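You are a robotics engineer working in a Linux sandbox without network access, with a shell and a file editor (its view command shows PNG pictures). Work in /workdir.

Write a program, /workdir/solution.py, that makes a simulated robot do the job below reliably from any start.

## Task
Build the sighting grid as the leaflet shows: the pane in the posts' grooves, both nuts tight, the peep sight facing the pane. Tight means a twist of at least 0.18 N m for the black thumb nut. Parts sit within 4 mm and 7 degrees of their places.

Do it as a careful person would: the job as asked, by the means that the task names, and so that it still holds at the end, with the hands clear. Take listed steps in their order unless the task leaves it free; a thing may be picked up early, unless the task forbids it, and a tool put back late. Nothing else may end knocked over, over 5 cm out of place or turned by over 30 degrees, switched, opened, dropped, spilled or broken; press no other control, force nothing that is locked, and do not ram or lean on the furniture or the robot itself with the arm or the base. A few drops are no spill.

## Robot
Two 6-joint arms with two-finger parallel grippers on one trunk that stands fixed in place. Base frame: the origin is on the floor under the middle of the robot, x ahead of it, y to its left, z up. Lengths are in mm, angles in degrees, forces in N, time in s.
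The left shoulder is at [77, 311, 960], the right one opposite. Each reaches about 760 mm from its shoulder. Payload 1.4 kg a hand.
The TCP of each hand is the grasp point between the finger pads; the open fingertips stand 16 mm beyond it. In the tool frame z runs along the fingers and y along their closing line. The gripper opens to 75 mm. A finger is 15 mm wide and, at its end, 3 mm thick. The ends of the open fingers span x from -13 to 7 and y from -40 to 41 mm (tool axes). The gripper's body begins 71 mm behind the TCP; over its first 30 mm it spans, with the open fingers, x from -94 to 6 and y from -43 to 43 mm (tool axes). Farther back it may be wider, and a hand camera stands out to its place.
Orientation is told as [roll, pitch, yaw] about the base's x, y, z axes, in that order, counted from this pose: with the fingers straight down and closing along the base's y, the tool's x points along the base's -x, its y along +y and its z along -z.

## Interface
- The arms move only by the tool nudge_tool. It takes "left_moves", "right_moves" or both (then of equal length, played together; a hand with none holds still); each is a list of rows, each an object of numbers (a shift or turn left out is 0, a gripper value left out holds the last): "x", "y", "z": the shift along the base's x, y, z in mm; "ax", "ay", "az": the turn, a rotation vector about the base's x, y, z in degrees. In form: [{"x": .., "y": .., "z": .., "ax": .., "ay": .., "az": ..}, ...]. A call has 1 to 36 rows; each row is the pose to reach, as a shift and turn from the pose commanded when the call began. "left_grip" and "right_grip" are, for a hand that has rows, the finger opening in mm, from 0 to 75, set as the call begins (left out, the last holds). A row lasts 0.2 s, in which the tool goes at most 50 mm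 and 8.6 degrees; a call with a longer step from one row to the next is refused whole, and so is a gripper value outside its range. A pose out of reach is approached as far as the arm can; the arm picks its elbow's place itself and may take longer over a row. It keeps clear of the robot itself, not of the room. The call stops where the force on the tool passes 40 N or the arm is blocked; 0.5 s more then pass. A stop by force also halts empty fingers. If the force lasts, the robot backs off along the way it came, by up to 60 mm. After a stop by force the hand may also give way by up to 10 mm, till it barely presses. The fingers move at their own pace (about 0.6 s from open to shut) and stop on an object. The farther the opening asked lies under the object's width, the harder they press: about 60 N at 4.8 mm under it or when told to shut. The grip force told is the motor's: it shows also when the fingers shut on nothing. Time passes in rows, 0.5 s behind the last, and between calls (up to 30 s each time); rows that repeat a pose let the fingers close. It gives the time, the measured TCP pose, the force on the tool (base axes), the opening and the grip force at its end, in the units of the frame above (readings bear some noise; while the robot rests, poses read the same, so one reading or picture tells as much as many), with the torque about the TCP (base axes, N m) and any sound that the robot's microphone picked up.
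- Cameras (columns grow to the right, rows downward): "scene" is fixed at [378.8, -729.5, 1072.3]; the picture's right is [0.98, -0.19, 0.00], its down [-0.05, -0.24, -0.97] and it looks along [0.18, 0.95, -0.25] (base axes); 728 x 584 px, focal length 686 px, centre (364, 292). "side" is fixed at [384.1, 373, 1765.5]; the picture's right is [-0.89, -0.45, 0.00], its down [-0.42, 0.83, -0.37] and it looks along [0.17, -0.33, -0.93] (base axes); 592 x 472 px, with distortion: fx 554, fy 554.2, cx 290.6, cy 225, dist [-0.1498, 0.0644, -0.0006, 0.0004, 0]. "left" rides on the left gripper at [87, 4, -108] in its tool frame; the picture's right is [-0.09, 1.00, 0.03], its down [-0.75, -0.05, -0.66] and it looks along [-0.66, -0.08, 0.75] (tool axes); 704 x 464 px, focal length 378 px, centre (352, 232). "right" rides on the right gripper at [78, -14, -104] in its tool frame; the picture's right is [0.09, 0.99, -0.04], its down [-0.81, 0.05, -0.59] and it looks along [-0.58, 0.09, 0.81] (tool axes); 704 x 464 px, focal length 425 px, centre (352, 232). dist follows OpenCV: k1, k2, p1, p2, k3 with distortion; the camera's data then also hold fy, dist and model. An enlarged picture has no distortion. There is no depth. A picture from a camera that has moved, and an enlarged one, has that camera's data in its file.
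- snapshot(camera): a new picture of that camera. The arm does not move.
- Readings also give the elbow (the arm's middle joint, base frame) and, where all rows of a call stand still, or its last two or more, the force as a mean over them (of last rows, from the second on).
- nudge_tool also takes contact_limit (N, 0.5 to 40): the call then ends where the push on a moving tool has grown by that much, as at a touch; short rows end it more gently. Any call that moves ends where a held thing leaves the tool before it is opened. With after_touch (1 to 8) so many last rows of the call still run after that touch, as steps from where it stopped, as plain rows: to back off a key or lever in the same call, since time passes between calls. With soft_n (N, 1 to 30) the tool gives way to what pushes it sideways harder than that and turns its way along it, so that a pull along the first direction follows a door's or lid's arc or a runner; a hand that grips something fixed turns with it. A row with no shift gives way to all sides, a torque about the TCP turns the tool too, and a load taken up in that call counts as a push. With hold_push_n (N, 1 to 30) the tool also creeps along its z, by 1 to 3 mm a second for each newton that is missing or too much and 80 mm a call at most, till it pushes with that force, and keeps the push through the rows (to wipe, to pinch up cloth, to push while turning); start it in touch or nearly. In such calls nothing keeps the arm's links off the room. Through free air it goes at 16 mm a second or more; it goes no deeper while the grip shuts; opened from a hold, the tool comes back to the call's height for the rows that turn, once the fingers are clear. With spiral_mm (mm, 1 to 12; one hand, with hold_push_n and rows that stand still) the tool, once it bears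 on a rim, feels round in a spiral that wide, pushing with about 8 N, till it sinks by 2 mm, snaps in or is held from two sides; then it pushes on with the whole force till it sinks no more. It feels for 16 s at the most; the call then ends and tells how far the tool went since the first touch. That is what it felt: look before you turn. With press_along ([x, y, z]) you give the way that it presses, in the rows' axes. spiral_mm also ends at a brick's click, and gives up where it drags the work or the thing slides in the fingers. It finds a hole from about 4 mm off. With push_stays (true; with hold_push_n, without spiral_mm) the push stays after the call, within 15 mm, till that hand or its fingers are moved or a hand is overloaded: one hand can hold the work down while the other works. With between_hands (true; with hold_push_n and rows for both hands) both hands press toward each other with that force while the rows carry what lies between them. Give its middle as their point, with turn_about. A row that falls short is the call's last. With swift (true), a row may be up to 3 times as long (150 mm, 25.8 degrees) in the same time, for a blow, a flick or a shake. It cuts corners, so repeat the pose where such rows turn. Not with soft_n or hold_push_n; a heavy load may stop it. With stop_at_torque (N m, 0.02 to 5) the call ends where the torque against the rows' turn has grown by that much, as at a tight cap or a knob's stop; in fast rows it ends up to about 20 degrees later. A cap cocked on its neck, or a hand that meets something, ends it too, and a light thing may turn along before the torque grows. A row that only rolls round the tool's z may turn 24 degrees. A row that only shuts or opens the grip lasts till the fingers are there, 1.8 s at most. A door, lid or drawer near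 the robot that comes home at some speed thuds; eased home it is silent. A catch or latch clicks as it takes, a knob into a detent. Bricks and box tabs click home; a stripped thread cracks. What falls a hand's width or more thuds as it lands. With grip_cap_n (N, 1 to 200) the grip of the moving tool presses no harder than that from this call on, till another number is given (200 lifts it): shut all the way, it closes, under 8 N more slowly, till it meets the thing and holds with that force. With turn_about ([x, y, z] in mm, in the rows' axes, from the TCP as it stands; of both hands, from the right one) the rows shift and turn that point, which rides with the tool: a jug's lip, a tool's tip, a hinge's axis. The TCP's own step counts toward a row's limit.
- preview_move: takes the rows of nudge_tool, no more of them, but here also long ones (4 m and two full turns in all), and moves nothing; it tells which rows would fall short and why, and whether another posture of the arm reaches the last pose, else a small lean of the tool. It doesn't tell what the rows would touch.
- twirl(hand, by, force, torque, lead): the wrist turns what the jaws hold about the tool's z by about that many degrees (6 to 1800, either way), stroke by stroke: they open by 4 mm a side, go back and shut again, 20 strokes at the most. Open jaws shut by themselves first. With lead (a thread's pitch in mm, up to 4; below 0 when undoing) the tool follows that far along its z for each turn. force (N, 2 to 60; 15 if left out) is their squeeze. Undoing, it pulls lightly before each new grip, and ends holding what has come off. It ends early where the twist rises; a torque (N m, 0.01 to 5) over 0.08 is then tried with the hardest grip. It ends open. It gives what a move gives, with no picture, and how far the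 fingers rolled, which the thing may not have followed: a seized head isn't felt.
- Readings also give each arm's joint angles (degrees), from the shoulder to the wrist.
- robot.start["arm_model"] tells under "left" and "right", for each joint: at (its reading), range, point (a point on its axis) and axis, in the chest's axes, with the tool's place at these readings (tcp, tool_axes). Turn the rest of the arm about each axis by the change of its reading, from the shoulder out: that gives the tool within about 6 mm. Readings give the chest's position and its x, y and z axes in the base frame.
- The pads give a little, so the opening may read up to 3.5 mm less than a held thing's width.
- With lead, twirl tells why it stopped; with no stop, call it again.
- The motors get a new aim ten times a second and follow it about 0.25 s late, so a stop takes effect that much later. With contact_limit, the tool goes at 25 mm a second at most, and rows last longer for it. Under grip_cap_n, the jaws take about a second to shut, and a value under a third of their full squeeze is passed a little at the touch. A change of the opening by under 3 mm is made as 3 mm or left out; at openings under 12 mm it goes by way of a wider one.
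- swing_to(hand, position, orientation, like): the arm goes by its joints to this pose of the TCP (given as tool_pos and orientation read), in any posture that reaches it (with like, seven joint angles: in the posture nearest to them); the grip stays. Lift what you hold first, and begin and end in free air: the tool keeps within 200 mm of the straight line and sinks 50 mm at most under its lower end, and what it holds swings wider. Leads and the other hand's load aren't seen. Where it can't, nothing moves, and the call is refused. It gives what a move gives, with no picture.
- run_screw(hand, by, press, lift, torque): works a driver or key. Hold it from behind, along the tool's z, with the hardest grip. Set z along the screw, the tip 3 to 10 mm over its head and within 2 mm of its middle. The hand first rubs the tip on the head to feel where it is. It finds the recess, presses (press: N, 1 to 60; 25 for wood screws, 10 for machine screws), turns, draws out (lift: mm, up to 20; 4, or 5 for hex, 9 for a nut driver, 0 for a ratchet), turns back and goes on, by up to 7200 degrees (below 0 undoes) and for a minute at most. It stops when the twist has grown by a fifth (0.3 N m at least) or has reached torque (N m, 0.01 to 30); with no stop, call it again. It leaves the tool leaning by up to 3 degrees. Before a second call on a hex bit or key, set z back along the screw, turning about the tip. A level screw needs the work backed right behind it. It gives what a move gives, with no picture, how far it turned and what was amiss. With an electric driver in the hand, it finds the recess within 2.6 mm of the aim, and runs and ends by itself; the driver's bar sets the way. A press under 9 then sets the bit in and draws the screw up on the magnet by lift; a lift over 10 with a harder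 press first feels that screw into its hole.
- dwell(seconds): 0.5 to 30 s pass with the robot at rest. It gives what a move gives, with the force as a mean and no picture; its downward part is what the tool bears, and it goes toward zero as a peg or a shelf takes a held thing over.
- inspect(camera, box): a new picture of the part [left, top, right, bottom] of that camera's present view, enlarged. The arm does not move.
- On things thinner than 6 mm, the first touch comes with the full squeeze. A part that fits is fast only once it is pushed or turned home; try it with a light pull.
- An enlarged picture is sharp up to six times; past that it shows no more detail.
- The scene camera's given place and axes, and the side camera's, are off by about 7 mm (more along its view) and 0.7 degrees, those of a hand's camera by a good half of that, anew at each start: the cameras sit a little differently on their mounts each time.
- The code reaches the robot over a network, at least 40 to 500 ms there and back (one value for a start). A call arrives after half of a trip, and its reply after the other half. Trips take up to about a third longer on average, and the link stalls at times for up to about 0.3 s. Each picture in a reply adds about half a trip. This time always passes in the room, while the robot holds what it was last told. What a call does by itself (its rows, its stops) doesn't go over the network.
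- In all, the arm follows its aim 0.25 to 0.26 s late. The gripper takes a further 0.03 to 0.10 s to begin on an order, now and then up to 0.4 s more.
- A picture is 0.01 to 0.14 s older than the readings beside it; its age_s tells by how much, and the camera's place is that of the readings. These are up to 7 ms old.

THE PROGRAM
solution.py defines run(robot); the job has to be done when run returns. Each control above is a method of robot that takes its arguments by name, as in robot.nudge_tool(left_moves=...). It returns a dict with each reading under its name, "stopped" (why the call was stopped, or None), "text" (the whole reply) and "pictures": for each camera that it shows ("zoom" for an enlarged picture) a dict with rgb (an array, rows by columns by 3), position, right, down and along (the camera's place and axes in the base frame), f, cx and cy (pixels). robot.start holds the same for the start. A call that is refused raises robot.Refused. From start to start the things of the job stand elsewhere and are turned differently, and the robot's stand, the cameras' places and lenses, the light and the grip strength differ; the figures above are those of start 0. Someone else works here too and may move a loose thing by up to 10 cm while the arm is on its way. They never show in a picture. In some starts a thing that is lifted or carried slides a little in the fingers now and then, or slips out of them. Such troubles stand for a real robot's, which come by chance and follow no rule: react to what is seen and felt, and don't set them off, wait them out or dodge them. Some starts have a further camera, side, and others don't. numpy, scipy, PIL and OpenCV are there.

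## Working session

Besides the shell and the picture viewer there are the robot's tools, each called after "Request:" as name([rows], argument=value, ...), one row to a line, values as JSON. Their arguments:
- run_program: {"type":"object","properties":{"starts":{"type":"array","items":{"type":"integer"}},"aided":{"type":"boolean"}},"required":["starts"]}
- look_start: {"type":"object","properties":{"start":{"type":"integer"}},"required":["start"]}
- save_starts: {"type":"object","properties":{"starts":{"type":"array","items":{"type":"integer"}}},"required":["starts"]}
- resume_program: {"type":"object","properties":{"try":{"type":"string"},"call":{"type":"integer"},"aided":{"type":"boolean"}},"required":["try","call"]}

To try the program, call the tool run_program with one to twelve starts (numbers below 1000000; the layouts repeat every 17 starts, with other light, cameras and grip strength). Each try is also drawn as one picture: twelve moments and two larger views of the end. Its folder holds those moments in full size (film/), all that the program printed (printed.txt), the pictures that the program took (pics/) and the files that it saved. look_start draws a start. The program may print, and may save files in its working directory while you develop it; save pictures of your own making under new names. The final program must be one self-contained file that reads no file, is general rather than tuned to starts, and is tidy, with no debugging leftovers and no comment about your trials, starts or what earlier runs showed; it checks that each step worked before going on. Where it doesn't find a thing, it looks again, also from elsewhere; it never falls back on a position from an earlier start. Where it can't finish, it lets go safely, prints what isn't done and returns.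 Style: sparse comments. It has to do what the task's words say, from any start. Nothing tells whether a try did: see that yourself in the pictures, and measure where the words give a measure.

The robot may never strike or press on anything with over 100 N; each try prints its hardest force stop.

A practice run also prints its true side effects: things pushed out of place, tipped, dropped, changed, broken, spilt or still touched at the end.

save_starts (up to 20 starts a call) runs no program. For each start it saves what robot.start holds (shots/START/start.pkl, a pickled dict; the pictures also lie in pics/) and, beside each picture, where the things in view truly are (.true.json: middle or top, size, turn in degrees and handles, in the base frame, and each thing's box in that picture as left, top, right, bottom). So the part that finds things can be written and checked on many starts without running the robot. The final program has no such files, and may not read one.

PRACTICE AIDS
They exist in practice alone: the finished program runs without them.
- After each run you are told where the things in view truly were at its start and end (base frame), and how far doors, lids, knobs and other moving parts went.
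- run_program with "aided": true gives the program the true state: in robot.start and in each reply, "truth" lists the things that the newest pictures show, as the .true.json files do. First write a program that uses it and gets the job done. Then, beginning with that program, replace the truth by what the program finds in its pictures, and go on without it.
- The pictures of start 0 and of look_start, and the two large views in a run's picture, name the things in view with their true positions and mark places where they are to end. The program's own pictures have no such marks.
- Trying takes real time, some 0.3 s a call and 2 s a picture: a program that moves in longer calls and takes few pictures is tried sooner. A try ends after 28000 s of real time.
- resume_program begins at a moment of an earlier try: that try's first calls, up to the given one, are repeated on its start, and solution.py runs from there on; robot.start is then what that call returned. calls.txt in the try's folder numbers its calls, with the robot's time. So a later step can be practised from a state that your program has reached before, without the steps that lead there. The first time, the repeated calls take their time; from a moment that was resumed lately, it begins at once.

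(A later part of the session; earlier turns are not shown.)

```bash
cd /workdir; cat src/80_work.py src/85_screw.py
```

```text
def gazes(eyes, point, rng):
    """Poses of a hand camera, rolled at random, that show a point beyond the fingertips."""
    along = unit(point - eyes)
    right = unit(np.cross(along, UP))
    R = np.stack([right, np.cross(along, right), along], -1)
    return pose(eyes, R @ rot(2, rng.uniform(0, 2 * np.pi, len(eyes))) @ rot(0, -16 * DEG))


class Worker:
    """Looks at things, takes them and sets them down."""

    def __init__(self, robot):
        self.world = World(robot)
        self.rng = self.world.rng

    def travel(self, arm, q, opening=None):
        if opening is not None and abs(opening - arm.grip) > 1:
            arm.jaws(opening)
        path = Space(self.world, arm).route(q, self.rng)
        if path is None:
            raise Setback(f"the {arm.side} arm finds no free way")
        arm.glide(path)

    def park(self, arm):
        q = np.array([-35 * arm.chain.sense[0], 6, 90, 84, 0, 0]) * DEG
        if norm(arm.q - q) > 5 * DEG:
            self.travel(arm, q)

    def watch(self, arm, point, busy):
        """Points the idle hand's camera at a point, clear of the other arm's postures in busy."""
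        world, count = self.world, 3000
        centres, radii = world.other(arm).body(busy, 50)
        taken = np.c_[centres.reshape(-1, 3), np.tile(radii, len(busy))]
        hiding = np.c_[centres[0] - 12 * UP, radii + 6]
        eyes = arm.chain.root + self.rng.uniform((60, -260, -60), (450, 260, 220), (count, 3))
        T = np.concatenate([[arm.camera.T], gazes(eyes, point, self.rng)])
        q, cost = strain(arm, T @ inv(arm.camera.local))
        local, along = at(inv(T), point), unit(point - T[:, :3, 3])
        cost += norm(local) / 200 + 0.3 * norm(q - arm.q) + 1.5 * np.abs(along[:, 1]) + 6 * (along[:, 2] + 0.55) ** 2
        cost[0] -= 1
        good = np.flatnonzero(np.isfinite(cost) & arm.view.holds(arm.view.project(local), 60) & (local[:, 1] < 0))
        space = Space(world, arm)
        sights = np.linspace(point - 45 * along[good], T[good, :3, 3], 50)
        cost[good] += 3 * (space.boxes.distance(sights).min(0) < 15)
        best = np.inf, None
        for i in good[np.argsort(cost[good])]:
            if cost[i] > best[0]:
                break
            centres, radii = arm.body(q[i], 75)
            apart = (cdist(centres, taken[:, :3]) - radii[:, None] - taken[:, 3]).min()
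            cost[i] += 4 * behind_balls(T[i, :3, 3], point[None], hiding)[0]
            cost[i] += 2 * behind_balls(world.cameras["scene"].place, point[None], np.c_[centres, radii + 45])[0]
            if cost[i] < best[0] and apart > 70 and space.clearance(q[i:i + 1], 75)[0] > 35:
                best = cost[i], i
        if best[1] is None:
            self.park(arm)
        elif best[1]:
            self.travel(arm, q[best[1]], 75)
        world.locate(arm.side)

    def pictures_of(self, arm, point, width):
        """What the hand's camera and the fixed ones show round a point."""
        world = self.world
        return [world.snapshot(arm.side), *filter(None, (world.zoom(camera, point, width) for camera in world.fixed))]

    def approach(self, arm, thing, G):
        """Brings the open fingers round a thing, making sure that it is still there."""
        world = self.world
        self.travel(arm, arm.inverse(backed_off(thing.T @ G, 50))[0], HANDLING[thing.shape].opening)
        picture = world.locate(arm.side)
        world.fit([picture], *arm.fingers.values())
        self.see_at_hand(arm, picture, thing)
        arm.slide(backed_off(thing.T @ G, 22))
        arm.slide(backed_off(thing.T @ G, 1))
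        self.see_at_hand(arm, world.snapshot(arm.side), thing)
        goal = thing.T @ G
        arm.inch(goal, PINCH, axes_of(goal).T / spread((2, 1, 2), 2)[:, None], 6)
        trace("at grasp", axes_of(goal).T @ arm.error(goal, PINCH) / U6)

    def see_at_hand(self, arm, picture, thing):
        if self.world.fit([picture], thing) < 0.3:
            self.expect(self.pictures_of(arm, thing.middle, 50 + 2 * thing.shape.radius), thing)

    def expect(self, pictures, thing):
        """Fits a thing that may have been nudged since it was last seen."""
        if self.world.fit(pictures, thing) < 0.3:
            self.unsettle(thing, by=3)
            if self.world.fit(pictures, thing) < 0.3:
                raise Setback(f"the {thing.name} is not where it was")

    def pick(self, move):
        world, arm, thing = self.world, move.arm, move.thing
        self.approach(arm, thing, move.grip @ move.lean)
        arm.jaws(0, HANDLING[thing.shape].force)
        trace("opening", arm.opening, arm.reply[arm.side + "_gripper_force"])
        if not -4 < arm.opening - move.width < 2.5:
            raise Setback(f"the fingers missed the {thing.name}")
        thing.attach(arm.tool)
        arm.load, arm.lost = thing, False
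        arm.slide(shifted(arm.T, lift_for(thing) * UP), 6)
        thing.loosen(spread((1.5, 2, 1.5), (6, 2.5, 4)), arm.T @ pose(PINCH))
        thing.confine(arm.tool, arm.T @ inv(move.grip), spread((9, 0.3, 9), (0.6, 9, 0.6)), arm.T @ pose(PINCH))
        pictures = self.pictures_of(arm, thing.middle - 15 * UP, 60 + 2 * thing.shape.radius)
        self.see_load(arm, pictures)
        trace("in hand", step_between(pose(PINCH), thing.local @ move.grip @ pose(PINCH)) / U6, arm.opening)
        for host in thing.seat.hosts if thing.seat else ():
            self.unsettle(host, by=5)
            world.fit(pictures, host)
        thing.seat = None

    def see_load(self, arm, pictures):
        """Finds how the fingers hold their load, which may have slid."""
        world, thing = self.world, arm.load
        before, best = world.belief.state(), (0.2, None)
        for slide, doubt in ((0.5, 0), (4, 0.08), (9, 0.08)):
            thing.loosen(spread((slide, 0.3, slide), (0.7, 1.5 * slide, 0.7)), arm.T @ pose(PINCH))
            world.fit(pictures, thing)
            score = world.agreement(pictures, thing) - doubt
            trace(" load", slide, round(score, 2))
            if score > best[0]:
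                best = score, world.belief.state()
            world.belief.restore(before)
            if score > 0.48:
                break
        if not best[1]:
            raise Setback(f"the {thing.name} isn't seen in the fingers")
        world.belief.restore(best[1])

    def goal(self, arm, seat, height):
        """The tool's pose that holds its load this high over a seat's mouth."""
        T, period = seat.above(height), seat.shape.period
        turn = yaw_of(inv(T) @ arm.load.T)
        return T @ upright(0, 0, 0, turn - wrap(turn, period) if period else turn) @ inv(arm.load.local)

    def see_seat(self, arm, seat):
        """Takes pictures of a seat's mouth with all cameras, and fits what the seat is in."""
        world, mouth = self.world, seat.above(5)
        ends = [at(mouth, (x, 0, 0)) for x in ((-seat.reach, seat.reach) if seat.reach > 30 else (0,))]
        pictures = self.pictures_of(arm, mouth[:3, 3], 70 + 1.6 * seat.reach)
        pictures += filter(None, (world.zoom(world.other(arm).side, end, 80) for end in ends))
        for host in seat.hosts:
            self.expect(pictures, host)
        return pictures

    def aim(self, arm, seat):
        """Brings the load onto the arc along which the shoulder alone lowers it into the mouth."""
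        thing, tip = arm.load, arm.load.local[:3, 3]
        rows = [np.eye(6)[3:] / (2 * DEG)]
        for x in (-seat.reach, seat.reach):
            end = at(thing.T, (x, 0, 0))
            way, skew = arm.joints.jacobian(end)[:3, 1], np.eye(3)
            skew[:2, 2] = -way[:2] / way[2]
            rows.append(skew @ lever(end - thing.place)[:3] / np.sqrt(2) / np.array([[seat.play], [seat.play], [2.2]]))
        weights, goal = np.vstack(rows), self.goal(arm, seat, 0)
        swing = arm.joints.jacobian(goal[:3, 3])[:, 1]
        goal = moved(goal, swing * 3.0 / swing[2])
        aimed = norm(weights @ arm.error(goal, tip)) < 1.25
        trace(" aim", norm(weights @ arm.error(goal, tip)), arm.error(goal, tip) / U6, "doubt", thing.doubt(seat.hosts[0], thing.place) / U6)
        if not aimed:
            arm.inch(goal, tip, weights)
        return aimed

    def lower(self, arm, seat):
        """Lets the shoulder sink until the load is in the mouth or rests on its rim."""
        for _ in range(4):
            height = seat.heights(arm.load).max()
            trace(" lower", seat.heights(arm.load), arm.error(self.goal(arm, seat, 0), arm.load.local[:3, 3]) / U6)
            if height < -1.5:
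                return
            arm.pulse(np.eye(6)[1] * (height + 2.5) / -arm.joints.jacobian(arm.load.place)[2, 1], free=False)

    def insert(self, arm, seat):
        thing = arm.load
        self.see_load(arm, self.see_seat(arm, seat))
        if seat.standoff:
            arm.slide(seat.short_of(self.goal(arm, seat, 10), arm), 6)
            arm.slide(self.goal(arm, seat, 10), 5)
        arm.slide(self.goal(arm, seat, 5), 6)
        for _ in range(5):
            for _ in range(4):
                self.see_load(arm, self.see_seat(arm, seat))
                if self.aim(arm, seat):
                    break
            self.lower(arm, seat)
            arm.slide(self.goal(arm, seat, -8), 3)
            trace(" entered", seat.heights(thing))
            self.unsettle(*seat.hosts)
            self.see_load(arm, self.see_seat(arm, seat))
            trace(" seen", seat.heights(thing), step_between(self.goal(arm, seat, 0) @ thing.local, thing.T) / U6)
            if seat.heights(thing).max() < -2.5:
                return
            arm.slide(self.goal(arm, seat, 5), 6)
            self.unsettle(*seat.hosts)
        raise Setback(f"the {thing.name} doesn't go {seat.name}")

    def unsettle(self, *things, by=1):
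        """Allows for what a touch may have done to things."""
        for thing in things:
            if thing.parent is self.world.table:
                thing.loosen(by * spread((1, 1, 0.05), (0, 0, 60 / thing.shape.radius)))
            else:
                thing.loosen(by * spread((0.3, 0.3, 0.1), (0.8, 0.8, 1.5)))
                self.unsettle(thing.parent, by=by)

    def push_home(self, arm, seat):
        """Lowers the load to the bottom of its seat, or as far as the hand has room."""
        space = Space(self.world, arm, [arm.load], True)
        for height in np.arange(-2, seat.slack, 3) - seat.depth:
            if space.clearance(arm.inverse(self.goal(arm, seat, height))[0][None], arm.opening)[0] > 0:
                break
        for _ in range(3):
            arm.slide(self.goal(arm, seat, height), 8)
            trace(" home", seat.heights(arm.load) + seat.depth, arm.error(self.goal(arm, seat, height), arm.load.local[:3, 3]) / U6)
            if seat.heights(arm.load).max() < height + 3.5:
                return

    def release(self, arm):
        thing, arm.load = arm.load, None
        thing.attach(self.world.table)
        arm.jaws(HANDLING[thing.shape].opening)
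        arm.slide(backed_off(arm.T, 50))

    def deliver(self, move):
        """Takes the load to its seat, lets go and checks that it is home."""
        world, arm, thing, seat = self.world, move.arm, move.thing, move.seat
        self.travel(arm, arm.inverse(seat.short_of(move.above(18), arm) @ inv(thing.local))[0])
        left = move.above(-seat.depth) @ inv(thing.local)
        if seat.depth:
            self.watch(world.other(arm), move.above(0)[:3, 3], [arm.q, *arm.inverse(np.array([backed_off(left, 50), left]))[0]])
        picture = world.locate(arm.side)
        try:
            if seat.depth:
                self.insert(arm, seat)
            else:
                self.see_load(arm, [picture])
        except Setback:
            arm.slide(shifted(arm.T, (15 - seat.heights(thing).min()) * UP), 6)
            arm.slide(seat.short_of(arm.T, arm), 6)
            raise
        self.push_home(arm, seat)
        thing.seat = seat if seat.hosts else None
        home = self.goal(arm, seat, -seat.depth) @ thing.local
        poses = [home, shifted(home, thing.place - home[:3, 3])]
        self.release(arm)
        thing.assume(seat.holder or world.table, home, np.zeros(6))
        self.unsettle(*seat.hosts)
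        deviation = spread(0.5, (0.6, 0.6, 2)) if seat.depth else spread((3, 3, 0), (0, 0, 4))
        if not world.choose(self.see_seat(arm, seat), thing, poses, deviation, 0.3, 0.5, seat.holder):
            raise Setback(f"the {thing.name} isn't seen {seat.name}")
        trace("RESULT", thing.name, step_between(home, thing.T) / U6, seat.heights(thing) + seat.depth)
        if seat.depth and seat.heights(thing).max() > 2.5 - seat.depth:
            thing.seat = Seat("stuck " + seat.name, seat.shape, seat.hosts, seat.where, seat.depth)
            raise Setback(f"the {thing.name} is {thing.seat.name}")

    def carry(self, move):
        trace("=====", move.thing.name, move.seat.name, move.arm.side, round(move.cost, 1), "tilt", int(np.arctan2(*-(move.above(0) @ move.grip)[2, [0, 2]]) / DEG), "clock", max(a.reply["clock"] for a in self.world.arms))
        self.park(self.world.other(move.arm))
        if not move.arm.load:
            self.pick(move)
        self.deliver(move)
class Screwing:
    """Runs a thumb nut down its stud in strokes of a tilted hand, and tightens it."""

    STEP = 5 * DEG
    TWIST = 0.22
    SEATED = POST_TOP + RAIL_HEIGHT - STUD_TOP

    def __init__(self, worker, nut):
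        self.worker, self.world, self.nut, self.post = worker, worker.world, nut, nut.seat.hosts[0]
        ways = [self.stroke(arm, tilt * DEG) for arm in self.world.arms for tilt in range(0, 61, 5)]
        _, self.arm, self.grasps = max(ways, key=lambda way: way[0])
        if len(self.grasps) < 6:
            raise Setback(f"no hand has room to turn the {nut.name}")

    def stroke(self, arm, tilt):
        """The best unbroken clockwise run of grasps with this tilt, and its merit."""
        grasps = np.array([grasp(0, 4.5, -azimuth, tilt) for azimuth in np.arange(0, 3.5 * np.pi, self.STEP)])
        q, cost = strain(arm, shifted(self.nut.T, np.outer((2, -self.gap), UP))[:, None] @ grasps)
        space, cost = Space(self.world, arm, [self.nut, self.post], True), cost.max(0)
        cost[space.clearance(q[1], 48) < 1.5] = np.inf
        best = 0.0, arm, []
        for limit in (1.8, 2.4, 3.5, 6):
            runs, count = ndimage.label(cost < limit)
            for run in (grasps[runs == k + 1][1:-1] for k in range(count)):
                best = max(best, (len(run) * np.cos(tilt / 1.5) / (2 + limit), arm, run), key=lambda way: way[0])
        return best

    def path(self, rise):
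        return self.arm.inverse(upright(*self.nut.place + rise * UP, yaw_of(self.nut.T)) @ self.grasps)[0]

    @property
    def gap(self):
        return self.nut.seat.heights(self.nut)[0] - self.SEATED

    def look(self):
        self.nut.loosen(spread((0.1, 0.1, 0.6), (0.2, 0.2, 0)))
        self.worker.unsettle(self.post)
        pictures = [self.world.snapshot(self.arm.side)]
        self.world.fit(pictures, self.nut, self.post, *(thing for thing in self.world.things if thing.shape in (RAIL, BASE)))
        if self.world.agreement(pictures, self.nut) < 0.2:
            raise Setback(f"the {self.nut.name} is not where it was")

    def turn(self):
        """Makes one stroke, and tells whether the twist rose."""
        try:
            self.arm.glide(self.path(-0.5)[1:], turn=7.5, wait=5, settle=0, stop_at_torque=0.15, **self.arm.gripping(0, 20))
        except Stopped as stop:
            return "torque" in str(stop)
        return False

    def go_back(self, first):
        path = self.path(1)
        here = norm(path - self.arm.q).argmin()
        way = path[np.linspace(here, first, abs(here - first) + 1).round().astype(int)]
        self.arm.glide(way, 40, 13, wait=3, settle=1, swift=True, **self.arm.gripping(48))
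        self.look()

    def nudge(self, first, press):
        """Turns on slowly by a few steps, and tells the twist that the motors then give."""
        self.arm.glide(self.path(0)[first + 1:first + 4], turn=1.5, wait=3, settle=5, press=press, relax=False)
        twist = self.arm.twist(self.nut.place)
        trace(" nudge", press, round(twist, 2), self.arm.reply[self.arm.side + "_ft_torque"], self.arm.reply[self.arm.side + "_gripper_force"])
        self.arm.relax()
        self.go_back(first)
        return twist

    def tighten(self):
        """Turns with a firm grip, bearing down to hold the base, until the twist is well over that of the empty hand."""
        first, twists = len(self.grasps) // 3, []
        self.go_back(first)
        friction = self.nudge(first, 0)
        for _ in range(4):
            self.arm.jaws(0, 58)
            if not 22 < self.arm.opening < 28:
                raise Setback(f"the fingers missed the {self.nut.name}")
            twists.append(self.nudge(first, 9) - friction)
            if len(twists) > 1 and np.mean(twists[-2:]) > self.TWIST:
                return True
        return False

    def run(self):
        worker, arm = self.worker, self.arm
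        trace("===== screw", arm.side, "tilt", int(np.arccos(-self.grasps[0][2, 2]) / DEG + .5), "arc", len(self.grasps) * 5, "clock", arm.reply["clock"])
        worker.park(self.world.other(arm))
        worker.travel(arm, self.path(30)[0], 48)
        self.world.locate(arm.side)
        arm.slide(arm.forward(self.path(0)[0]))
        for _ in range(int(10 * 2 * np.pi / (self.STEP * (len(self.grasps) - 1)))):
            resisted = self.turn()
            trace(" stroke", resisted, round(self.gap, 1), arm.opening, arm.reply[arm.side + "_ft_torque"])
            if self.gap < (4 if resisted else -0.5):
                if self.tighten():
                    arm.slide(backed_off(arm.T, 50))
                    worker.unsettle(self.post.parent, by=4)
                    self.world.fit(worker.pictures_of(arm, self.post.middle, 350), *self.world.resting)
                    return
                if resisted:
                    break
            self.go_back(0)
        raise Setback(f"the {self.nut.name} doesn't get tight")
```

```bash
cd /workdir; cat src/40_belief.py src/50_arm.py
```

```text
class Belief:
    """A Kalman filter for corrections to everything that is only roughly known."""

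    def __init__(self):
        self.P, self.prior, self.members = np.zeros((0, 0)), np.zeros(0), []

    def enrol(self, member, deviation):
        self.members.append(member)
        self.P, self.prior = block_diag(self.P, np.diag(np.square(deviation))), np.r_[self.prior, deviation]
        return slice(len(self.P) - len(deviation), len(self.P))

    def correct(self, step):
        for member in self.members:
            member.correct(step[member.span])

    def unlearn(self, share):
        """Brings back a share of the doubt that there was at the outset."""
        self.P += np.diag((share * self.prior) ** 2)

    def state(self):
        return [member.local.copy() for member in self.members], self.P.copy()

    def restore(self, state):
        for member, local in zip(self.members, state[0]):
            member.local = local.copy()
        self.P = state[1].copy()

    def replace(self, span, slopes):
        """The members of span become this linear function of the state."""
        self.P[span] = slopes @ self.P
        self.P[:, span] = self.P @ slopes.T

    def given(self, information):
        P = np.linalg.solve(np.eye(len(self.P)) + self.P @ information, self.P)
        return (P + P.T) / 2

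    def measure(self, slopes, miss, deviation):
        """Learns that the linear function slopes of the state is miss."""
        J = slopes / deviation[:, None]
        self.P = self.given(J.T @ J)
        self.correct(self.P @ J.T @ (miss / deviation))

    def root(self):
        values, vectors = np.linalg.eigh(self.P)
        return vectors * np.sqrt(np.maximum(values, 0))


class Frame:
    """An uncertain pose within a parent frame. Its corrections go along its own axes."""

    def __init__(self, belief, parent, local, deviation):
        self.belief, self.parent, self.local = belief, parent, local
        self.span = belief.enrol(self, deviation)

    @property
    def T(self):
        return self.parent.T @ self.local if self.parent else self.local

    @property
    def place(self):
        return self.T[:3, 3]

    def correct(self, step):
        self.local = self.local @ pose(step[:3], exp_rot(step[3:]))

    def slopes(self, point):
        """How the state moves the frame, as a step about a point."""
        T = self.T
        J = self.parent.slopes(point) if self.parent else np.zeros((6, len(self.belief.P)))
        J[:, self.span] += lever(point - T[:3, 3]) @ axes_of(T)
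        return J

    def slopes_from(self, other):
        return self.slopes(self.place) - other.slopes(self.place)

    def doubt(self, other, point):
        """Standard deviations of the pose as seen from another frame, about a point."""
        J = self.slopes(point) - other.slopes(point)
        return np.sqrt(np.abs(((J @ self.belief.P) * J).sum(1)))

    def confine(self, other, T, deviation, about=None):
        """Learns that it lies near a pose that goes with another frame, along the axes of about."""
        about = T if about is None else about
        M = axes_of(about).T @ lever(about[:3, 3] - self.place)
        self.belief.measure(M @ self.slopes_from(other), M @ step_between(self.T, T), deviation)

    def attach(self, parent):
        T = self.T
        self.belief.replace(self.span, axes_of(T).T @ self.slopes_from(parent))
        self.parent, self.local = parent, inv(parent.T) @ T

    def relabel(self, turn):
        """Turns the frame about its origin by a known amount."""
        self.belief.replace(self.span, axes_of(turn).T @ np.eye(len(self.belief.P))[self.span])
        self.local = self.local @ turn

    def loosen(self, deviation, about=None):
        """Allows for an unseen move, along the axes of the pose about and about its origin."""
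        T = self.T
        about = T if about is None else about
        M = axes_of(T).T @ lever(T[:3, 3] - about[:3, 3]) @ axes_of(about) * deviation
        self.belief.P[self.span, self.span] += M @ M.T

    def assume(self, parent, T, deviation, about=None):
        """Forgets what was known and starts from a guess."""
        self.belief.replace(self.span, np.zeros((6, len(self.belief.P))))
        self.parent, self.local = parent, inv(parent.T) @ T
        self.loosen(deviation, about)


class Thing(Frame):
    def __init__(self, name, shape, parent, local=np.eye(4), deviation=np.zeros(6)):
        super().__init__(parent.belief, parent, local, deviation)
        self.name, self.shape, self.seat = name, shape, None

    @property
    def middle(self):
        return at(self.T, self.shape.middle)

    def rests_on(self, other):
        return self.parent is other or isinstance(self.parent, Thing) and self.parent.rests_on(other)


class Joints:
    """The true angles of an arm's joints: the readings plus offset, gain, sag, play and a rest that wanders."""

    MASSES = [(1, 1.5, (0, 0, 132)), (2, 1.0, (0, 0, 125)), (3, 0.47, (-50, 0, 60)), (4, 0.37, (0, 0, 0)),
              (5, 0.7, (0, 0, 80))]
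    USUAL = np.array([0, 30, 85, 40, 0, 0]) * DEG
    PLAY_LAG = np.array([0.15, 1.0, 0.7, 0.7, 0.5, 0.6]) * DEG
    WANDER = np.array([0.06, 0.08, 0.08, 0.15, 0.15, 0.15]) * DEG

    def __init__(self, belief, chain):
        self.belief, self.chain = belief, chain
        self.shoulder = Frame(belief, None, pose(chain.root), spread((8, 8, 3), 0.4))
        self.local = DEG * np.array([[0] * 6, [0] * 6, [0, 0.1, 0.05, 0.4, 0.1, 0],
                                     [-0.19, -0.07, -0.03, -0.04, -0.11, -0.09], [0] * 6])
        deviation = DEG * np.array([[1, 1, 1, 2.2, 1.3, 1.3], [0.4] * 6, [0, 0.06, 0.08, 0.25, 0.25, 0],
                                    [0.03] * 6, self.WANDER / DEG])
        self.span = belief.enrol(self, deviation.ravel())
        self.read = self.seen_at = self.USUAL
        self.present = self.causes(self.read, np.zeros(6))

    def weight(self, q):
        """Roughly the torque of gravity on each joint, in N m."""
        F = self.chain.frames(q)
        axes, torque = F[range(6), :3, [2, 1, 1, 1, 0, 2]], np.zeros(6)
        for link, mass, centre in self.MASSES:
            arm = at(F[link], centre) - F[:link + 1, :3, 3]
            torque[:link + 1] += 0.00981 * mass * (arm[:, 0] * axes[:link + 1, 1] - arm[:, 1] * axes[:link + 1, 0])
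        return torque

    def causes(self, q, lag):
        return np.array([np.ones(6), q - self.USUAL, self.weight(q), np.tanh(lag / self.PLAY_LAG), np.ones(6)])

    def to_reading(self, q):
        return q - (self.local * self.causes(q - self.local[0], np.zeros(6))).sum(0)

    @property
    def q(self):
        return self.read + (self.local * self.present).sum(0)

    @property
    def mount(self):
        return self.shoulder.T @ pose(-self.chain.root)

    @property
    def T(self):
        return self.mount @ self.chain.forward(self.q)

    def jacobian(self, point):
        return lever(point - self.T[:3, 3]) @ axes_of(self.mount) @ self.chain.jacobian(self.q)

    def slopes(self, point):
        J = self.shoulder.slopes(point)
        J[:, self.span] += np.tile(self.jacobian(point), len(self.local)) * self.present.ravel()
        return J

    def correct(self, step):
        self.local = self.local + step.reshape(self.local.shape)

    def wander(self):
        """Lets the unexplained rest fade by how far the arm has gone since it was last seen."""
        way, self.seen_at = norm(self.read - self.seen_at), self.read
        if way > 0:
            keep, rest = 0.92 * np.exp(-way / 0.6), slice(self.span.stop - 6, self.span.stop)
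            self.local[-1] *= keep
            self.belief.replace(rest, keep * np.eye(len(self.belief.P))[rest])
            self.belief.P[rest, rest] += np.diag((1 - keep ** 2) * self.WANDER ** 2)
class Setback(Exception):
    """A step that did not work."""


class Stopped(Setback):
    """A move that the robot ended early."""


def balls(a, b, count, radius):
    return np.c_[np.linspace(a, b, count), np.full(count, radius)]


class Arm:
    """Moves one soft arm along paths of true joint angles, against the friction of its joints."""

    STIFFNESS = np.array([80.0, 80.0, 80.0, 10.0, 10.0, 10.0])
    PULSE_GAIN = np.array([1.1, 1.2, 0.9, 0.6, 0.7, 0.75])
    PRELOAD = np.array([0.36, 0, 0, 0, 0, 0]) * DEG
    SUBSETS = np.array(list(itertools.product((0.0, 1.0), repeat=6))[1:])
    LINKS = {1: balls((0, 0, 0), (0, 0, 264), 7, 52),
             2: balls((-25, 0, 40), (0, 0, 252), 7, 52),
             3: np.vstack([balls((-30, 0, 15), (-68, 0, 74), 3, 44), [0, 0, 74, 40]])}

    def __init__(self, robot, side, belief):
        self.robot, self.side = robot, side
        self.chain = Chain(robot.start, side)
        self.joints = Joints(belief, self.chain)
        self.tool = Thing("palm", PALM, self.joints, deviation=spread(1.5, 0.5))
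        told = self.told_pose(robot.start)
        self.view = Picture(side, robot.start["pictures"][side])
        self.camera = Frame(belief, self.tool, inv(told) @ self.view.told, spread((2.3, 2.3, 4.8), 0.27))
        self.fingers = {s: Thing("finger", shape, self.tool) for s, shape in FINGERS.items()}
        self.command = self.chain.inverse(told)[0]
        self.bias, self.drag = np.zeros(6), np.zeros(6)
        self.load, self.lost, self.grip, self.adrift = None, False, 75.0, False
        self.read(robot.start)

    def told_pose(self, reply):
        turn = Rotation.from_euler("xyz", reply[self.side + "_orientation"], degrees=True)
        return pose(reply[self.side + "_tool_pos"], turn.as_matrix() @ FINGERS_DOWN)

    def read(self, reply):
        q = self.chain.from_readings(reply[self.side + "_joint angles"])
        noise = spread(0.105, 0.058)
        J = self.chain.jacobian(q) / noise[:, None]
        error = step_between(self.chain.forward(q), self.told_pose(reply)) / noise
        q = q + np.linalg.solve(J.T @ J + np.eye(6) / noise[3] ** 2, J.T @ error)
        self.reply = reply
        self.stance = q, self.joints.causes(q, self.command - q), reply[self.side + "_opening"]

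    @property
    def stance(self):
        return self.joints.read, self.joints.present, self.opening

    @stance.setter
    def stance(self, stance):
        self.joints.read, self.joints.present, self.opening = stance
        for side, finger in self.fingers.items():
            finger.local = pose((0, side * self.opening / 2, 0))

    @property
    def q(self):
        return self.joints.q

    @property
    def T(self):
        return self.tool.T

    def forward(self, q):
        return self.joints.mount @ self.chain.forward(q) @ self.tool.local

    def inverse(self, T):
        return self.chain.inverse(inv(self.joints.mount) @ T @ inv(self.tool.local))

    def hand(self, opening):
        """Balls (x, y, z, radius) that fill the hand, in the tool's frame."""
        camera, half = self.camera.local[:3, 3], opening / 2
        finger = np.vstack([balls((5.5, 1.5, 14.5), (-3.5, 1.5, 14.5), 3, 1.5),
                            balls((5, 2.3, 8), (4.5, 3, -8), 4, 2.3),
                            balls((-8, 2, 9), (-42, 2, -38), 8, 2.0),
                            balls((1, 6, -20), (0, 17, -50), 4, 6.0),
                            balls((-50, 7, -50), (-88, 7, -60), 4, 7.0)]) + [0, half, 0, 0]
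        width = max(28, half + 12)
        return np.vstack([finger, finger * [1, -1, 1, 1],
                          *(balls((x, -width, -75), (x, width, -75), 5, 19) for x in (-84, -57, -30, -4)),
                          balls((-44, 0, -100), (-44, 0, -170), 4, 35), [-82, 0, -102, 20],
                          balls((0, 0, -125), camera - (10, 0, 15), 6, 9), np.r_[camera - (-3, 0, 4), 17]])

    def body(self, q, opening):
        """Centres and radii of the balls of the links and then of the hand."""
        F = self.joints.mount @ self.chain.frames(q)
        parts = [(F[..., link, :, :], b) for link, b in self.LINKS.items()]
        parts.append((F[..., 6, :, :] @ self.tool.local, self.hand(opening)))
        return np.concatenate([apply(T, b[:, :3]) for T, b in parts], -2), np.concatenate([b[:, 3] for _, b in parts])

    def rows_needed(self, path, mm, degrees):
        F = self.chain.forward(path)
        turn = norm(log_rot(F[1:, :3, :3] @ np.swapaxes(F[:-1, :3, :3], 1, 2)))
        return np.maximum.reduce([norm(np.diff(F[:, :3, 3], axis=0)) / mm, turn / (degrees * DEG),
                                  np.abs(np.diff(path, axis=0)).max(1) / (1.5 * degrees * DEG)])

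    def play(self, commands, **options):
        """Sends commands for the motors, one to a row."""
        path = np.clip(np.vstack([self.command, commands]), self.chain.low + DEG, self.chain.high - DEG)
        path[0] = self.command
        counts = np.maximum(np.ceil(self.rows_needed(path, 47, 24 if "swift" in options else 8.4)), 1).astype(int)
        path = np.vstack([np.linspace(a, b, n + 1)[1:] for a, b, n in zip(path, path[1:], counts)])
        for first in range(0, len(path), 36):
            part, origin = path[first:first + 36], self.chain.forward(self.command)
            rows = [dict(zip(("x", "y", "z", "ax", "ay", "az"), (step_between(origin, T) / spread(1, 1)).tolist()))
                    for T in self.chain.forward(part)]
            reply = self.robot.nudge_tool(**{self.side + "_moves": rows}, **options)
            self.command = part[-1]
            self.read(reply)
            if reply["stopped"] or "out of reach" in reply["text"] or self.adrift:
                trace("ANCHOR", reply["stopped"], [line for line in reply["text"].split("\n") if "reach" in line])
                self.anchor()
            if reply["stopped"]:
                self.lost = self.lost or "left the tool" in reply["stopped"]
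                raise Stopped(f"the {self.side} arm was {reply['stopped']}")

    def anchor(self):
        """Commands the present pose outright, so that the command is known again."""
        reply = self.reply
        self.command, self.adrift = self.chain.inverse(self.told_pose(reply))[0], False
        try:
            reply = self.robot.swing_to(hand=self.side, position=reply[self.side + "_tool_pos"],
                                        orientation=reply[self.side + "_orientation"],
                                        like=reply[self.side + "_joint angles"])
        except self.robot.Refused:
            self.adrift = True
        self.read(reply)

    def band(self, q):
        """The middle and half the width of the band of commands that leave the joints at rest at q."""
        weight = self.joints.weight(q)
        middle = self.joints.to_reading(q) - DEG * weight * [0, 0.032, 0.02, 0.11, 0, 0]
        return middle, DEG * ([0.56, 0.25, 0.55, 0.82, 0.72, 0.7] + np.abs(weight) * [0, 0.135, 0.075, 0, 0, 0]) + self.drag

    def glide(self, path, speed=28.0, turn=6.5, wait=0, settle=2, press=0.0, relax=True, **options):
        """Follows a path at speed mm and turn degrees a row, leading each joint by what it would trail."""
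        path = np.vstack([self.q, path])
        path = np.vstack([np.linspace(a, b, 2 + int(norm(b - a) / 0.1))[:-1] for a, b in zip(path, path[1:])] + [path[-1]])
        way = np.r_[0, np.cumsum(self.rows_needed(path, speed, min(turn, speed / 2.5)) + 1e-9)]
        count = int(way[-1] + 2.5)
        pace = np.minimum(np.minimum(2 * np.arange(count) + 2, count - np.arange(count)), 4)
        marks = np.r_[0, np.cumsum(pace)] * way[-1] / pace.sum()
        path = np.stack([np.interp(marks, way, column) for column in path.T], 1)
        commands, lead = [self.command] * wait, np.zeros(6)
        for q, step in zip(path[1:], np.diff(path, axis=0)):
            middle, half = self.band(q)
            lead = np.clip(lead + step / (0.1 * DEG), -1, 1)
            commands.append(middle + lead * half + step * [0.1, 0.1, 0.1, 0.5, 0.5, 0.5])
        commands = np.array(commands + [middle + lead * half] * settle) + self.pressing(press)
        self.play([*commands] + [middle + self.PRELOAD] * relax, **options)
        self.bias *= 0.3

    def relax(self):
        self.play([self.band(self.q)[0] + self.PRELOAD])

    def twist(self, point):
        """The torque that the motors tell about the upright through a point, in N m."""
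        torque, force = (np.array(self.reply[self.side + reading]) for reading in ("_ft_torque", "_ft_force"))
        return (torque + np.cross(self.T[:3, 3] - point, force) / 1000)[2]

    def line(self, A, B):
        """Joint angles along the straight way between two tool poses."""
        step = step_between(A, B)
        count = 2 + int(norm(step / spread(8, 4)))
        return self.inverse(np.array([moved(A, step * s) for s in np.linspace(0, 1, count)]))

    def slide(self, T, speed=12.0, **options):
        path, room = self.line(self.T, T)
        if room[-1] < -8 * DEG:
            raise Setback(f"the {self.side} arm doesn't reach far enough")
        self.glide(path[1:], speed, **options)

    def pulse(self, step, free=True):
        """Knocks the joints on by a small step, and learns from how far they went if nothing touches."""
        before, way = self.q, np.sign(step)
        middle, half = self.band(before)
        peak = middle + self.bias + way * half + step / self.PULSE_GAIN
        rest = middle + self.PRELOAD + 0.6 * step
        self.play([np.where(way, self.command + (peak - self.command) / 0.6, rest), rest])
        gone = (self.q - before) * way
        miss = np.abs(way) * ((np.abs(step) - gone) / self.PULSE_GAIN + 0.08 * DEG * (gone < 0.05 * DEG))
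        miss = np.clip(miss, -0.5 * DEG, (0.4 if free else 0.15) * DEG)
        self.bias = 0.88 * self.bias + 0.35 * way * miss
        self.drag = np.clip(self.drag + 0.1 * free * miss, -0.3 * DEG, 0.6 * DEG)

    def error(self, goal, tip):
        """The step that the tool lacks to a goal, about a point of the tool."""
        return step_between(self.T @ pose(tip), goal @ pose(tip))

    def best_step(self, goal, tip, weights):
        """The step, of as few joints as will do, that is likely to leave the least error."""
        error = weights @ self.error(goal, tip)
        J = weights @ self.joints.jacobian(at(self.T, tip))
        effect = (J ** 2).sum(0)
        used = J * self.SUBSETS[:, None]
        steps = np.linalg.solve(np.swapaxes(used, 1, 2) @ used + np.diag(0.001 * effect), (error @ used)[..., None])[..., 0]
        scatter = (0.03 * steps) ** 2 + self.SUBSETS * (DEG * np.array([0.03, 0.04, 0.05, 0.02, 0.02, 0.02])) ** 2
        return steps[np.argmin(((steps @ J.T - error) ** 2).sum(1) + scatter @ effect)]

    def inch(self, goal, tip=(0, 0, 0), weights=np.diag(1 / spread(1.3, 1.8)), pulses=12, free=True):
        """Pulses until the weighted error at the tip is under 1."""
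        for _ in range(pulses):
            if norm(weights @ self.error(goal, tip)) < 1:
                return True
            step = self.best_step(goal, tip, weights)
            if np.abs(step).max() > 0.8 * DEG:
                self.glide([self.q + step], 12)
            else:
                self.pulse(0.85 * step, free)
        return norm(weights @ self.error(goal, tip)) < 1

    def gripping(self, opening, force=200):
        """The options that set the fingers as a move begins."""
        self.grip = float(opening)
        return {"grip_cap_n": force, self.side + "_grip": self.grip}

    def jaws(self, opening, force=200):
        self.play([self.command] * 2, **self.gripping(opening, force))

    def pressing(self, force):
        """What to add to the commands to bear down with a force in N."""
        return -force * self.joints.jacobian(at(self.T, (0, 0, 8)))[2] / 1000 / self.STIFFNESS
```

```bash
cd /workdir; cat src/60_world.py src/65_search.py
```

```text
class World:
    """What the robot knows of its cameras, its arms and the things on the table."""

    def __init__(self, robot):
        self.robot, self.rng, self.belief = robot, np.random.default_rng(0), Belief()
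        self.table = Frame(self.belief, None, pose((0, 0, 740)), spread((10, 10, 15), (0, 0, 1)))
        self.arms = [Arm(robot, side, self.belief) for side in ("left", "right")]
        self.views = {name: Picture(name, robot.start["pictures"][name])
                      for name in ("scene", "side") if name in robot.start["pictures"]}
        self.fixed = list(self.views)
        self.cameras = {name: Frame(self.belief, None, view.told, spread((4.2, 4.2, 8.5), 0.48))
                        for name, view in self.views.items()}
        for arm in self.arms:
            self.views[arm.side], self.cameras[arm.side] = arm.view, arm.camera
        self.things = []
        self.clutter = None

    def other(self, arm):
        return self.arms[arm is self.arms[0]]

    def put(self, thing, T, deviation, parent=None):
        """Takes a thing to be near a pose."""
        thing.assume(parent or self.table, T, deviation, pose(at(T, thing.shape.middle * (1, 1, 0))))
        if thing not in self.things:
            self.things.append(thing)

    def forget(self, *things):
        self.things = [thing for thing in self.things if thing not in things]

    @property
    def resting(self):
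        return [thing for thing in self.things if all(thing is not arm.load for arm in self.arms)]

    @property
    def stances(self):
        return [arm.stance for arm in self.arms]

    @contextlib.contextmanager
    def recalled(self, picture):
        """The frame of a picture's camera, with the arms as they stood for it."""
        now = self.stances
        for arm, stance in zip(self.arms, picture.stances):
            arm.stance = stance
        try:
            yield self.cameras[picture.camera]
        finally:
            for arm, stance in zip(self.arms, now):
                arm.stance = stance

    def eye(self, picture):
        with self.recalled(picture) as camera:
            return camera.T

    def snapshot(self, camera):
        return Picture(camera, self.robot.snapshot(camera=camera)["pictures"][camera], self.stances)

    def zoom(self, camera, point, width):
        """An enlarged picture of about width mm round a point, or None where that is out of view."""
        view, local = self.views[camera], at(inv(self.cameras[camera].T), point)
        if local[2] < 30 or not view.holds(view.project(local), -0.2 * width * view.f / local[2]):
            return None
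        size = view.size * max(width * view.f / local[2] / view.size[1], 1 / 6)
        if size[0] > 0.85 * view.size[0]:
            return self.snapshot(camera)
        corner = np.clip(view.through_lens(local) - size / 2, 0, view.size - size)
        box = [int(v) for v in (*corner, *(corner + size))]
        return Picture(camera, self.robot.inspect(camera=camera, box=box)["pictures"]["zoom"], self.stances)

    def locate(self, camera):
        """Takes a wide picture and finds the camera's pose from the things in it."""
        picture = self.snapshot(camera)
        self.fit([picture], *self.resting)
        return picture

    def blockers(self, camera):
        """The solids and the balls of the robot that may hide something from a camera."""
        solids, round_ones = [(TRUNK, np.eye(4), -4.0)], []
        for arm in self.arms:
            T = arm.T
            solids += [(PALM, T, 2.0)] + [(f.shape, T @ f.local, 0.8) for f in arm.fingers.values()]
            centres, radii = arm.body(arm.q, arm.opening)
            round_ones.append(np.c_[centres, radii][radii > (30 if arm.side == camera else 8)])
        return solids, np.vstack(round_ones)

    def outlines(self, pictures, things):
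        found = []
        for picture in pictures:
            with self.recalled(picture) as camera:
                solids, round_ones = self.blockers(picture.camera)
                solids += [(thing.shape, thing.T, -0.15) for thing in self.things]
                for thing in things:
                    in_front = (solids, round_ones) if thing in self.things else ([], round_ones[:0])
                    outline = Outline(picture, camera.T, thing.shape, thing.T, *in_front)
                    outline.thing, outline.slopes = thing, thing.slopes_from(camera)
                    found.append(outline)
        return [outline for outline in found if len(outline) >= 10]

    def fit(self, pictures, *things, least=0.25):
        """Lays things on their edges in pictures and learns from that. Tells how well they fit, or 0."""
        for arm in self.arms:
            arm.joints.wander()
        outlines = self.outlines(pictures, things)
        if not outlines:
            return 0.0
        before, root = self.belief.state(), self.belief.root()
        total = root @ best_shift(outlines, [o.flow @ (o.slopes @ root) for o in outlines], self.rng)
        self.belief.correct(total)
        outlines = self.outlines(pictures, things)
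        for o in outlines:
            o.search(7)
        for width in (3.0, 2.0, 1.5, 1.2, 1.0, 1.0):
            information, pull, fits = np.zeros_like(root), np.zeros(len(root)), []
            eyes = {picture: self.eye(picture) for picture in pictures}
            for o in outlines:
                o.place(eyes[o.picture], o.thing.T)
                H, g, quality = o.evidence(width)
                if quality > least or width > 1.2:
                    information, pull = information + o.slopes.T @ H @ o.slopes, pull + o.slopes.T @ g
                    fits.append(quality)
            P = self.belief.given(information)
            step = P @ (pull + information @ total) - total
            self.belief.correct(step)
            total += step
        if not fits:
            self.belief.restore(before)
            return 0.0
        self.belief.P = P
        return max(fits)

    def agreement(self, pictures, thing):
        """The share of a thing's edges that the pictures show where they are believed to be."""
        outlines = self.outlines(pictures, [thing])
        for o in outlines:
            o.search(5)
        return sum(len(o) * o.evidence(1.2)[2] for o in outlines) / (sum(len(o) for o in outlines) + 15)

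    def darkness(self, pictures, shape, T):
        """How clearly the pictures show the marks of a part with this pose."""
        total = 0.0
        for picture in pictures:
            M = inv(self.eye(picture)) @ T
            for point, normal, aside in shape.marks:
                points = apply(M, point + np.outer((-1, 1, -0.15, 0, 0.15), aside))
                pixels = picture.project(points).round().astype(int)
                if unit(points[3]) @ M[:3, :3] @ normal < -0.2 and picture.holds(pixels).all():
                    light = np.log(picture.smooth[pixels[:, 1], pixels[:, 0]].mean(1) + 10)
                    total += np.clip(light[:2].min() - light[2:].min() - 0.06, -0.06, 0.4)
        return total

    def turn_right(self, pictures, thing, ways):
        """Of so many turns that give the same outline, takes the one that its marks show."""
        turns = upright(0, 0, 0, np.arange(ways) * 2 * np.pi / ways)
        scores = [self.darkness(pictures, thing.shape, thing.T @ turn) for turn in turns]
        trace("marks", thing.name, np.array(scores))
        thing.relabel(turns[np.argmax(scores)])
        return max(scores)

    def choose(self, pictures, thing, poses, deviation, least, enough=1, parent=None):
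        """Tries a thing at each pose and leaves it at the best, or forgets it if none agrees well enough."""
        before, best = self.belief.state(), (least, None)
        for T in poses:
            self.put(thing, T, deviation, parent)
            self.fit(pictures, thing)
            score = self.agreement(pictures, thing)
            trace("guess", thing.name, thing.middle.round(), int(tilt_of(T) / DEG), int(yaw_of(thing.T) / DEG), round(score, 2))
            if score > best[0]:
                best = score, self.belief.state()
            self.belief.restore(before)
            if score > enough:
                break
        if best[1]:
            self.belief.restore(best[1])
        else:
            self.forget(thing)
        return thing in self.things
AREA = np.array([[150, -620], [870, 620]])


def ground(area, step, z):
    return np.mgrid[area[0][0]:area[1][0]:step, area[0][1]:area[1][1]:step, z:z + 0.5][..., 0].transpose(1, 2, 0)


class View:
    """The colours of a picture, judged against the green of the table, to be looked up for points in the room."""

    STEP = 3

    def __init__(self, world, picture):
        self.picture, self.eye, self.maps = picture, world.eye(picture), {}
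        with world.recalled(picture):
            solids, round_ones = world.blockers(picture.camera)
        solids += [(thing.shape, thing.T, 1.0) for thing in world.things]
        self.open = 1 - cv2.dilate(self.cover(solids, round_ones), np.ones((5, 5)))
        r, g, b = cv2.split(np.log(cv2.GaussianBlur(np.float32(picture.rgb), (0, 0), 1) + 6))
        tones = np.dstack([r - g, g - b, g, self.open])
        table = self.sample(tones, ground([[280, -620], [620, 620]], 8, world.table.place[2]))
        table = table[table[..., 3] > 0] if table[..., 3].sum() > 100 else tones.reshape(-1, 4)
        self.tones = np.float16(tones - np.median(table[table[:, 0] <= np.percentile(table[:, 0], 45)], 0))[..., :3]
        self.glare = picture.rgb.min(2) > 225

    def cover(self, solids, round_ones=np.zeros((0, 4))):
        rays = self.picture.rays(self.STEP)
        covered = hidden(self.eye[:3, 3], apply(self.eye, 3000 * rays.reshape(-1, 3)), solids, round_ones)
        width, height = self.picture.size
        return np.float32(covered).reshape(rays.shape[:2]).repeat(self.STEP, 0).repeat(self.STEP, 1)[:height, :width]

    def sample(self, image, points):
        """The image at the points, and 0 for those out of view."""
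        local = apply(np.float32(inv(self.eye)), np.float32(points).reshape(-1, 3))
        scale = np.float32(self.picture.f) / np.maximum(local[:, 2], 1e-3)
        u, v = (np.clip(local[:, k] * scale + np.float32(self.picture.centre[k] + 0.5), 0, image.shape[1 - k] - 1).astype(int)
                for k in (0, 1))
        image[[0, -1]] = image[:, [0, -1]] = 0
        return image[v, u].reshape(points.shape[:-1] + image.shape[2:])

    def colour(self, name):
        """How much each pixel has a colour. Whatever isn't green has a little of all the others."""
        red, yellow, light = cv2.split(np.float32(self.tones))
        margins = {"green": (0.11 + 0.45 * np.maximum(yellow, 0) - red, 0.32 - yellow, (light + 1.5) / 4, 0.5 - self.glare),
                   "white": (0.08 - yellow, (light + 0.6) / 4),
                   "black": (-0.04 - yellow, (-0.1 - light) / 4),
                   "wood": (yellow + 0.3 * red - 0.1, (light + 1.3) / 4),
                   "brass": (yellow - 0.2, yellow - 0.8 * red)}
        green, own = (np.clip(0.5 + np.minimum.reduce(margins[key]) / 0.08, 0, 1) for key in ("green", name))
        return green if name == "green" else (1 - green) * (0.35 + 0.65 * own)

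    def shows(self, colour, points):
        """For each point, how much it shows a colour and whether it is seen at all, both from 0 to 10."""
        if colour not in self.maps:
            self.maps[colour] = np.uint8(np.dstack([self.colour(colour) * self.open, self.open]) * 10 + 0.5)
        return self.sample(self.maps[colour], points)


def share(views, colour, points):
    """For each set of points, the share of those seen that have a colour."""
    total = sum(view.shows(colour, points) for view in views).mean(-2)
    return total[..., 0] / (total[..., 1] + 1.2 * np.sqrt(len(views)))


def suits(views, shape, T):
    """How well the colours in and round a part suit poses that differ only by a shift."""
    low, high = (extreme(shape.corners @ T[0, :3, :3].T, axis=0) for extreme in (np.min, np.max))
    score = share(views, shape.colour, apply(T, shape.core))
    good = score > 0.38
    level = np.sort(np.argsort(np.abs(T[0, 2, :3]))[:2])
    corners = square(*np.ptp(shape.corners, axis=0)[level] + 8 + 0.7 * min(high[2] - low[2], 30)) @ np.eye(3)[level]
    around = apply(T[good], shape.middle + np.linspace(corners, np.roll(corners, 1, 0), 7)[1:].reshape(-1, 3))
    for part, berth in shape.berths:
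        score[good] += share(views, part.colour, apply(T[good] @ berth, part.core)) / len(shape.berths)
    score[good] *= 0.15 + share(views, "green", around)
    return score * good


def guesses(views, shape, floor, area=AREA, taken=None):
    """Places on the table whose colours suit a part, best first, each with its score and its likeliest poses."""
    step = np.clip(np.sort(np.ptp(shape.corners, axis=0))[1] / 5, 4, 14)
    spots = ground(area, step, floor).reshape(-1, 3)
    if taken:
        spots = spots[taken.distance(spots + 10 * UP) > 5]
    likely = share(views, shape.colour, spots[:, None] + np.outer((8, 18), UP))
    spots = spots[np.argsort(-likely)[:np.clip((likely > 0.33).sum(), 1, 6000)]]
    places, turns = [], [upright(0, 0, 0, np.arange(0, period or 0.1, min(1.3 * step / shape.radius, np.pi / 8))) @ rest
                         for rest, period in shape.rests]
    scores = [np.stack([suits(views, shape, pose(spots) @ turn) for turn in each], 1) for each in turns]
    best = np.hstack(scores).max(1)
    while best.max() > 0.2 and len(places) < 14:
        near = np.flatnonzero(norm(spots - spots[best.argmax()]) < max(25, 0.5 * shape.radius))
        counts = [2] * 3 if shape.radius > 50 else [8, 4, 4]
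        places.append((best.max(), [pose(spots[near[score[near, k].argmax()]]) @ each[k]
                                    for score, each, count in zip(scores, turns, counts)
                                    for k in np.argsort(-score[near].max(0))[:count]]))
        best[near] = 0
    return places


class Finder:
    """Finds things in a set of wide pictures."""

    def __init__(self, world, pictures):
        self.world, self.pictures = world, pictures

    def views(self):
        return [View(self.world, picture) for picture in self.pictures]

    def register(self):
        """Fits the cameras' poses to all things that are known."""
        world = self.world
        for picture in sorted(self.pictures, key=lambda p: -sum(map(len, world.outlines([p], world.resting)))):
            with world.recalled(picture):
                world.fit([picture], *world.resting, least=0.3)
        world.fit(self.pictures, *world.resting)

    def confirms(self, thing):
        """Whether a thing is in a hand, or is seen where it is believed to be."""
        world = self.world
        if thing not in world.resting:
            return thing in world.things
        score = world.agreement(self.pictures, thing)
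        trace("confirm", thing.name, round(score, 2))
        return score > 0.27

    def start_afresh(self, state):
        """Counts the pictures just once, from the belief before them and the things' present places."""
        world = self.world
        places = [(thing, thing.parent, thing.local) for thing in world.resting]
        world.belief.restore(state)
        for thing, parent, local in places:
            on_table = parent is world.table
            world.put(thing, parent.T @ local, spread((1.5, 1.5, 0.25), (0, 0, 60 / thing.shape.radius)) if on_table else spread((0.7, 0.7, 0.4), (1, 1, 2)), parent)
        self.register()

    def first(self, thing):
        """Finds a large thing picture by picture, while the cameras' poses are still rough."""
        world, start = self.world, self.world.belief.state()
        seen = [(score, poses[0], view) for view in self.views()
                for score, poses in guesses([view], thing.shape, world.table.place[2])[:2]]
        seen.sort(key=lambda guess: -guess[0])

        def near(T):
            return [i for i, (_, B, _) in enumerate(seen)
                    if norm(B[:3, 3] - T[:3, 3]) < 110 and abs(wrap(yaw_of(B) - yaw_of(T), np.pi)) < 0.3]

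        while seen:
            group = max((near(T) for _, T, _ in seen), key=lambda group: sum(seen[i][0] ** 3 for i in group))
            world.put(thing, seen[group[0]][1], spread((100, 100, 0), (0, 0, 30)))
            for _, T, view in (seen[i] for i in group[:8]):
                before = world.belief.state()
                with world.recalled(view.picture) as camera:
                    T = camera.T @ inv(view.eye) @ T
                    thing.confine(camera, T @ upright(0, 0, 0, np.pi * (T[:3, 0] @ thing.T[:3, 0] < 0)), spread(15, (20, 20, 8)))
                    if world.fit([view.picture], thing) < 0.4:
                        world.belief.restore(before)
            if world.turn_right(self.pictures, thing, 2) > 1:
                self.register()
                return True
            world.belief.restore(start)
            seen = [guess for i, guess in enumerate(seen) if i not in group]
        return False

    def places(self, thing, area=AREA):
        """Where on the table a thing may be."""
        world = self.world
        world.forget(thing)
        taken = Boxes([(other.T, *box) for other in world.things for box in other.shape.boxes])
        return guesses(self.views(), thing.shape, world.table.place[2], area, taken)

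    def find(self, thing, area=AREA):
        """Looks for a thing that lies on the table."""
        world, turn = self.world, min(400 / thing.shape.radius, 12)
        for _, poses in self.places(thing, area)[:10]:
            if world.choose(self.pictures, thing, poses, spread((5, 5, 0), (0, 0, turn)), 0.38, 0.55):
                return True
        return False

    def among(self, thing, seats):
        """Looks for a part in the seats where it may stand."""
        deviation = spread(1, (2, 2, 8 if thing.shape is POST else 2))
        for seat in seats:
            poses = [seat.where()] + [thing.T] * (seat is thing.seat)
            if self.world.choose(self.pictures, thing, poses, deviation, 0.3, 1, seat.holder):
                thing.seat = seat
                return True
        return False


class Clutter:
    """What else stands on the table: columns that rise as long as no view shows the table through them."""

    CELL = 8.0

    def __init__(self, world, views):
        self.floor = world.table.place[2]
        cells = ground(AREA, self.CELL, self.floor)[:, :, None] + np.outer(np.arange(44) * self.CELL, UP)
        green, other = np.zeros((2,) + cells.shape[:3], np.uint8)
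        for view in views:
            table = view.colour("green")
            seen = view.sample(np.uint8(np.dstack([cv2.erode(table, np.ones((5, 5))) > 0.5, (table < 0.5) * view.open])), cells)
            green += seen[..., 0]
            other += seen[..., 1]
        on_table = np.maximum.accumulate(ndimage.maximum_filter1d(green[..., 0] > other[..., 0], 15, 1))
        on_table = ndimage.minimum_filter1d(on_table, 3, 0)
        self.room = ndimage.distance_transform_edt(np.pad(on_table & (green[..., 0] >= other[..., 0]), 1))[1:-1, 1:-1] * self.CELL
        solid = np.minimum.accumulate((other > 8 * green)[..., 1:], 2) & on_table[..., None]
        # Wide things that show no top are the leaflets, which lean back.
        leaning = ndimage.binary_opening(solid[..., 24], np.ones((7, 1)))
        solid &= np.arange(solid.shape[2]) < np.where(leaning, 2 + 1.8 * np.cumsum(leaning, 0), np.inf)[..., None]
        solid &= solid[..., 2:3]
        self.gap = np.float32(ndimage.distance_transform_edt(~np.dstack([solid[..., :1], solid])) - 0.3) * self.CELL

    def distance(self, points):
        index = (points.reshape(-1, 3) - (*AREA[0], self.floor)).T / self.CELL
        return ndimage.map_coordinates(self.gap, index, order=1, cval=100).reshape(points.shape[:-1])
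```

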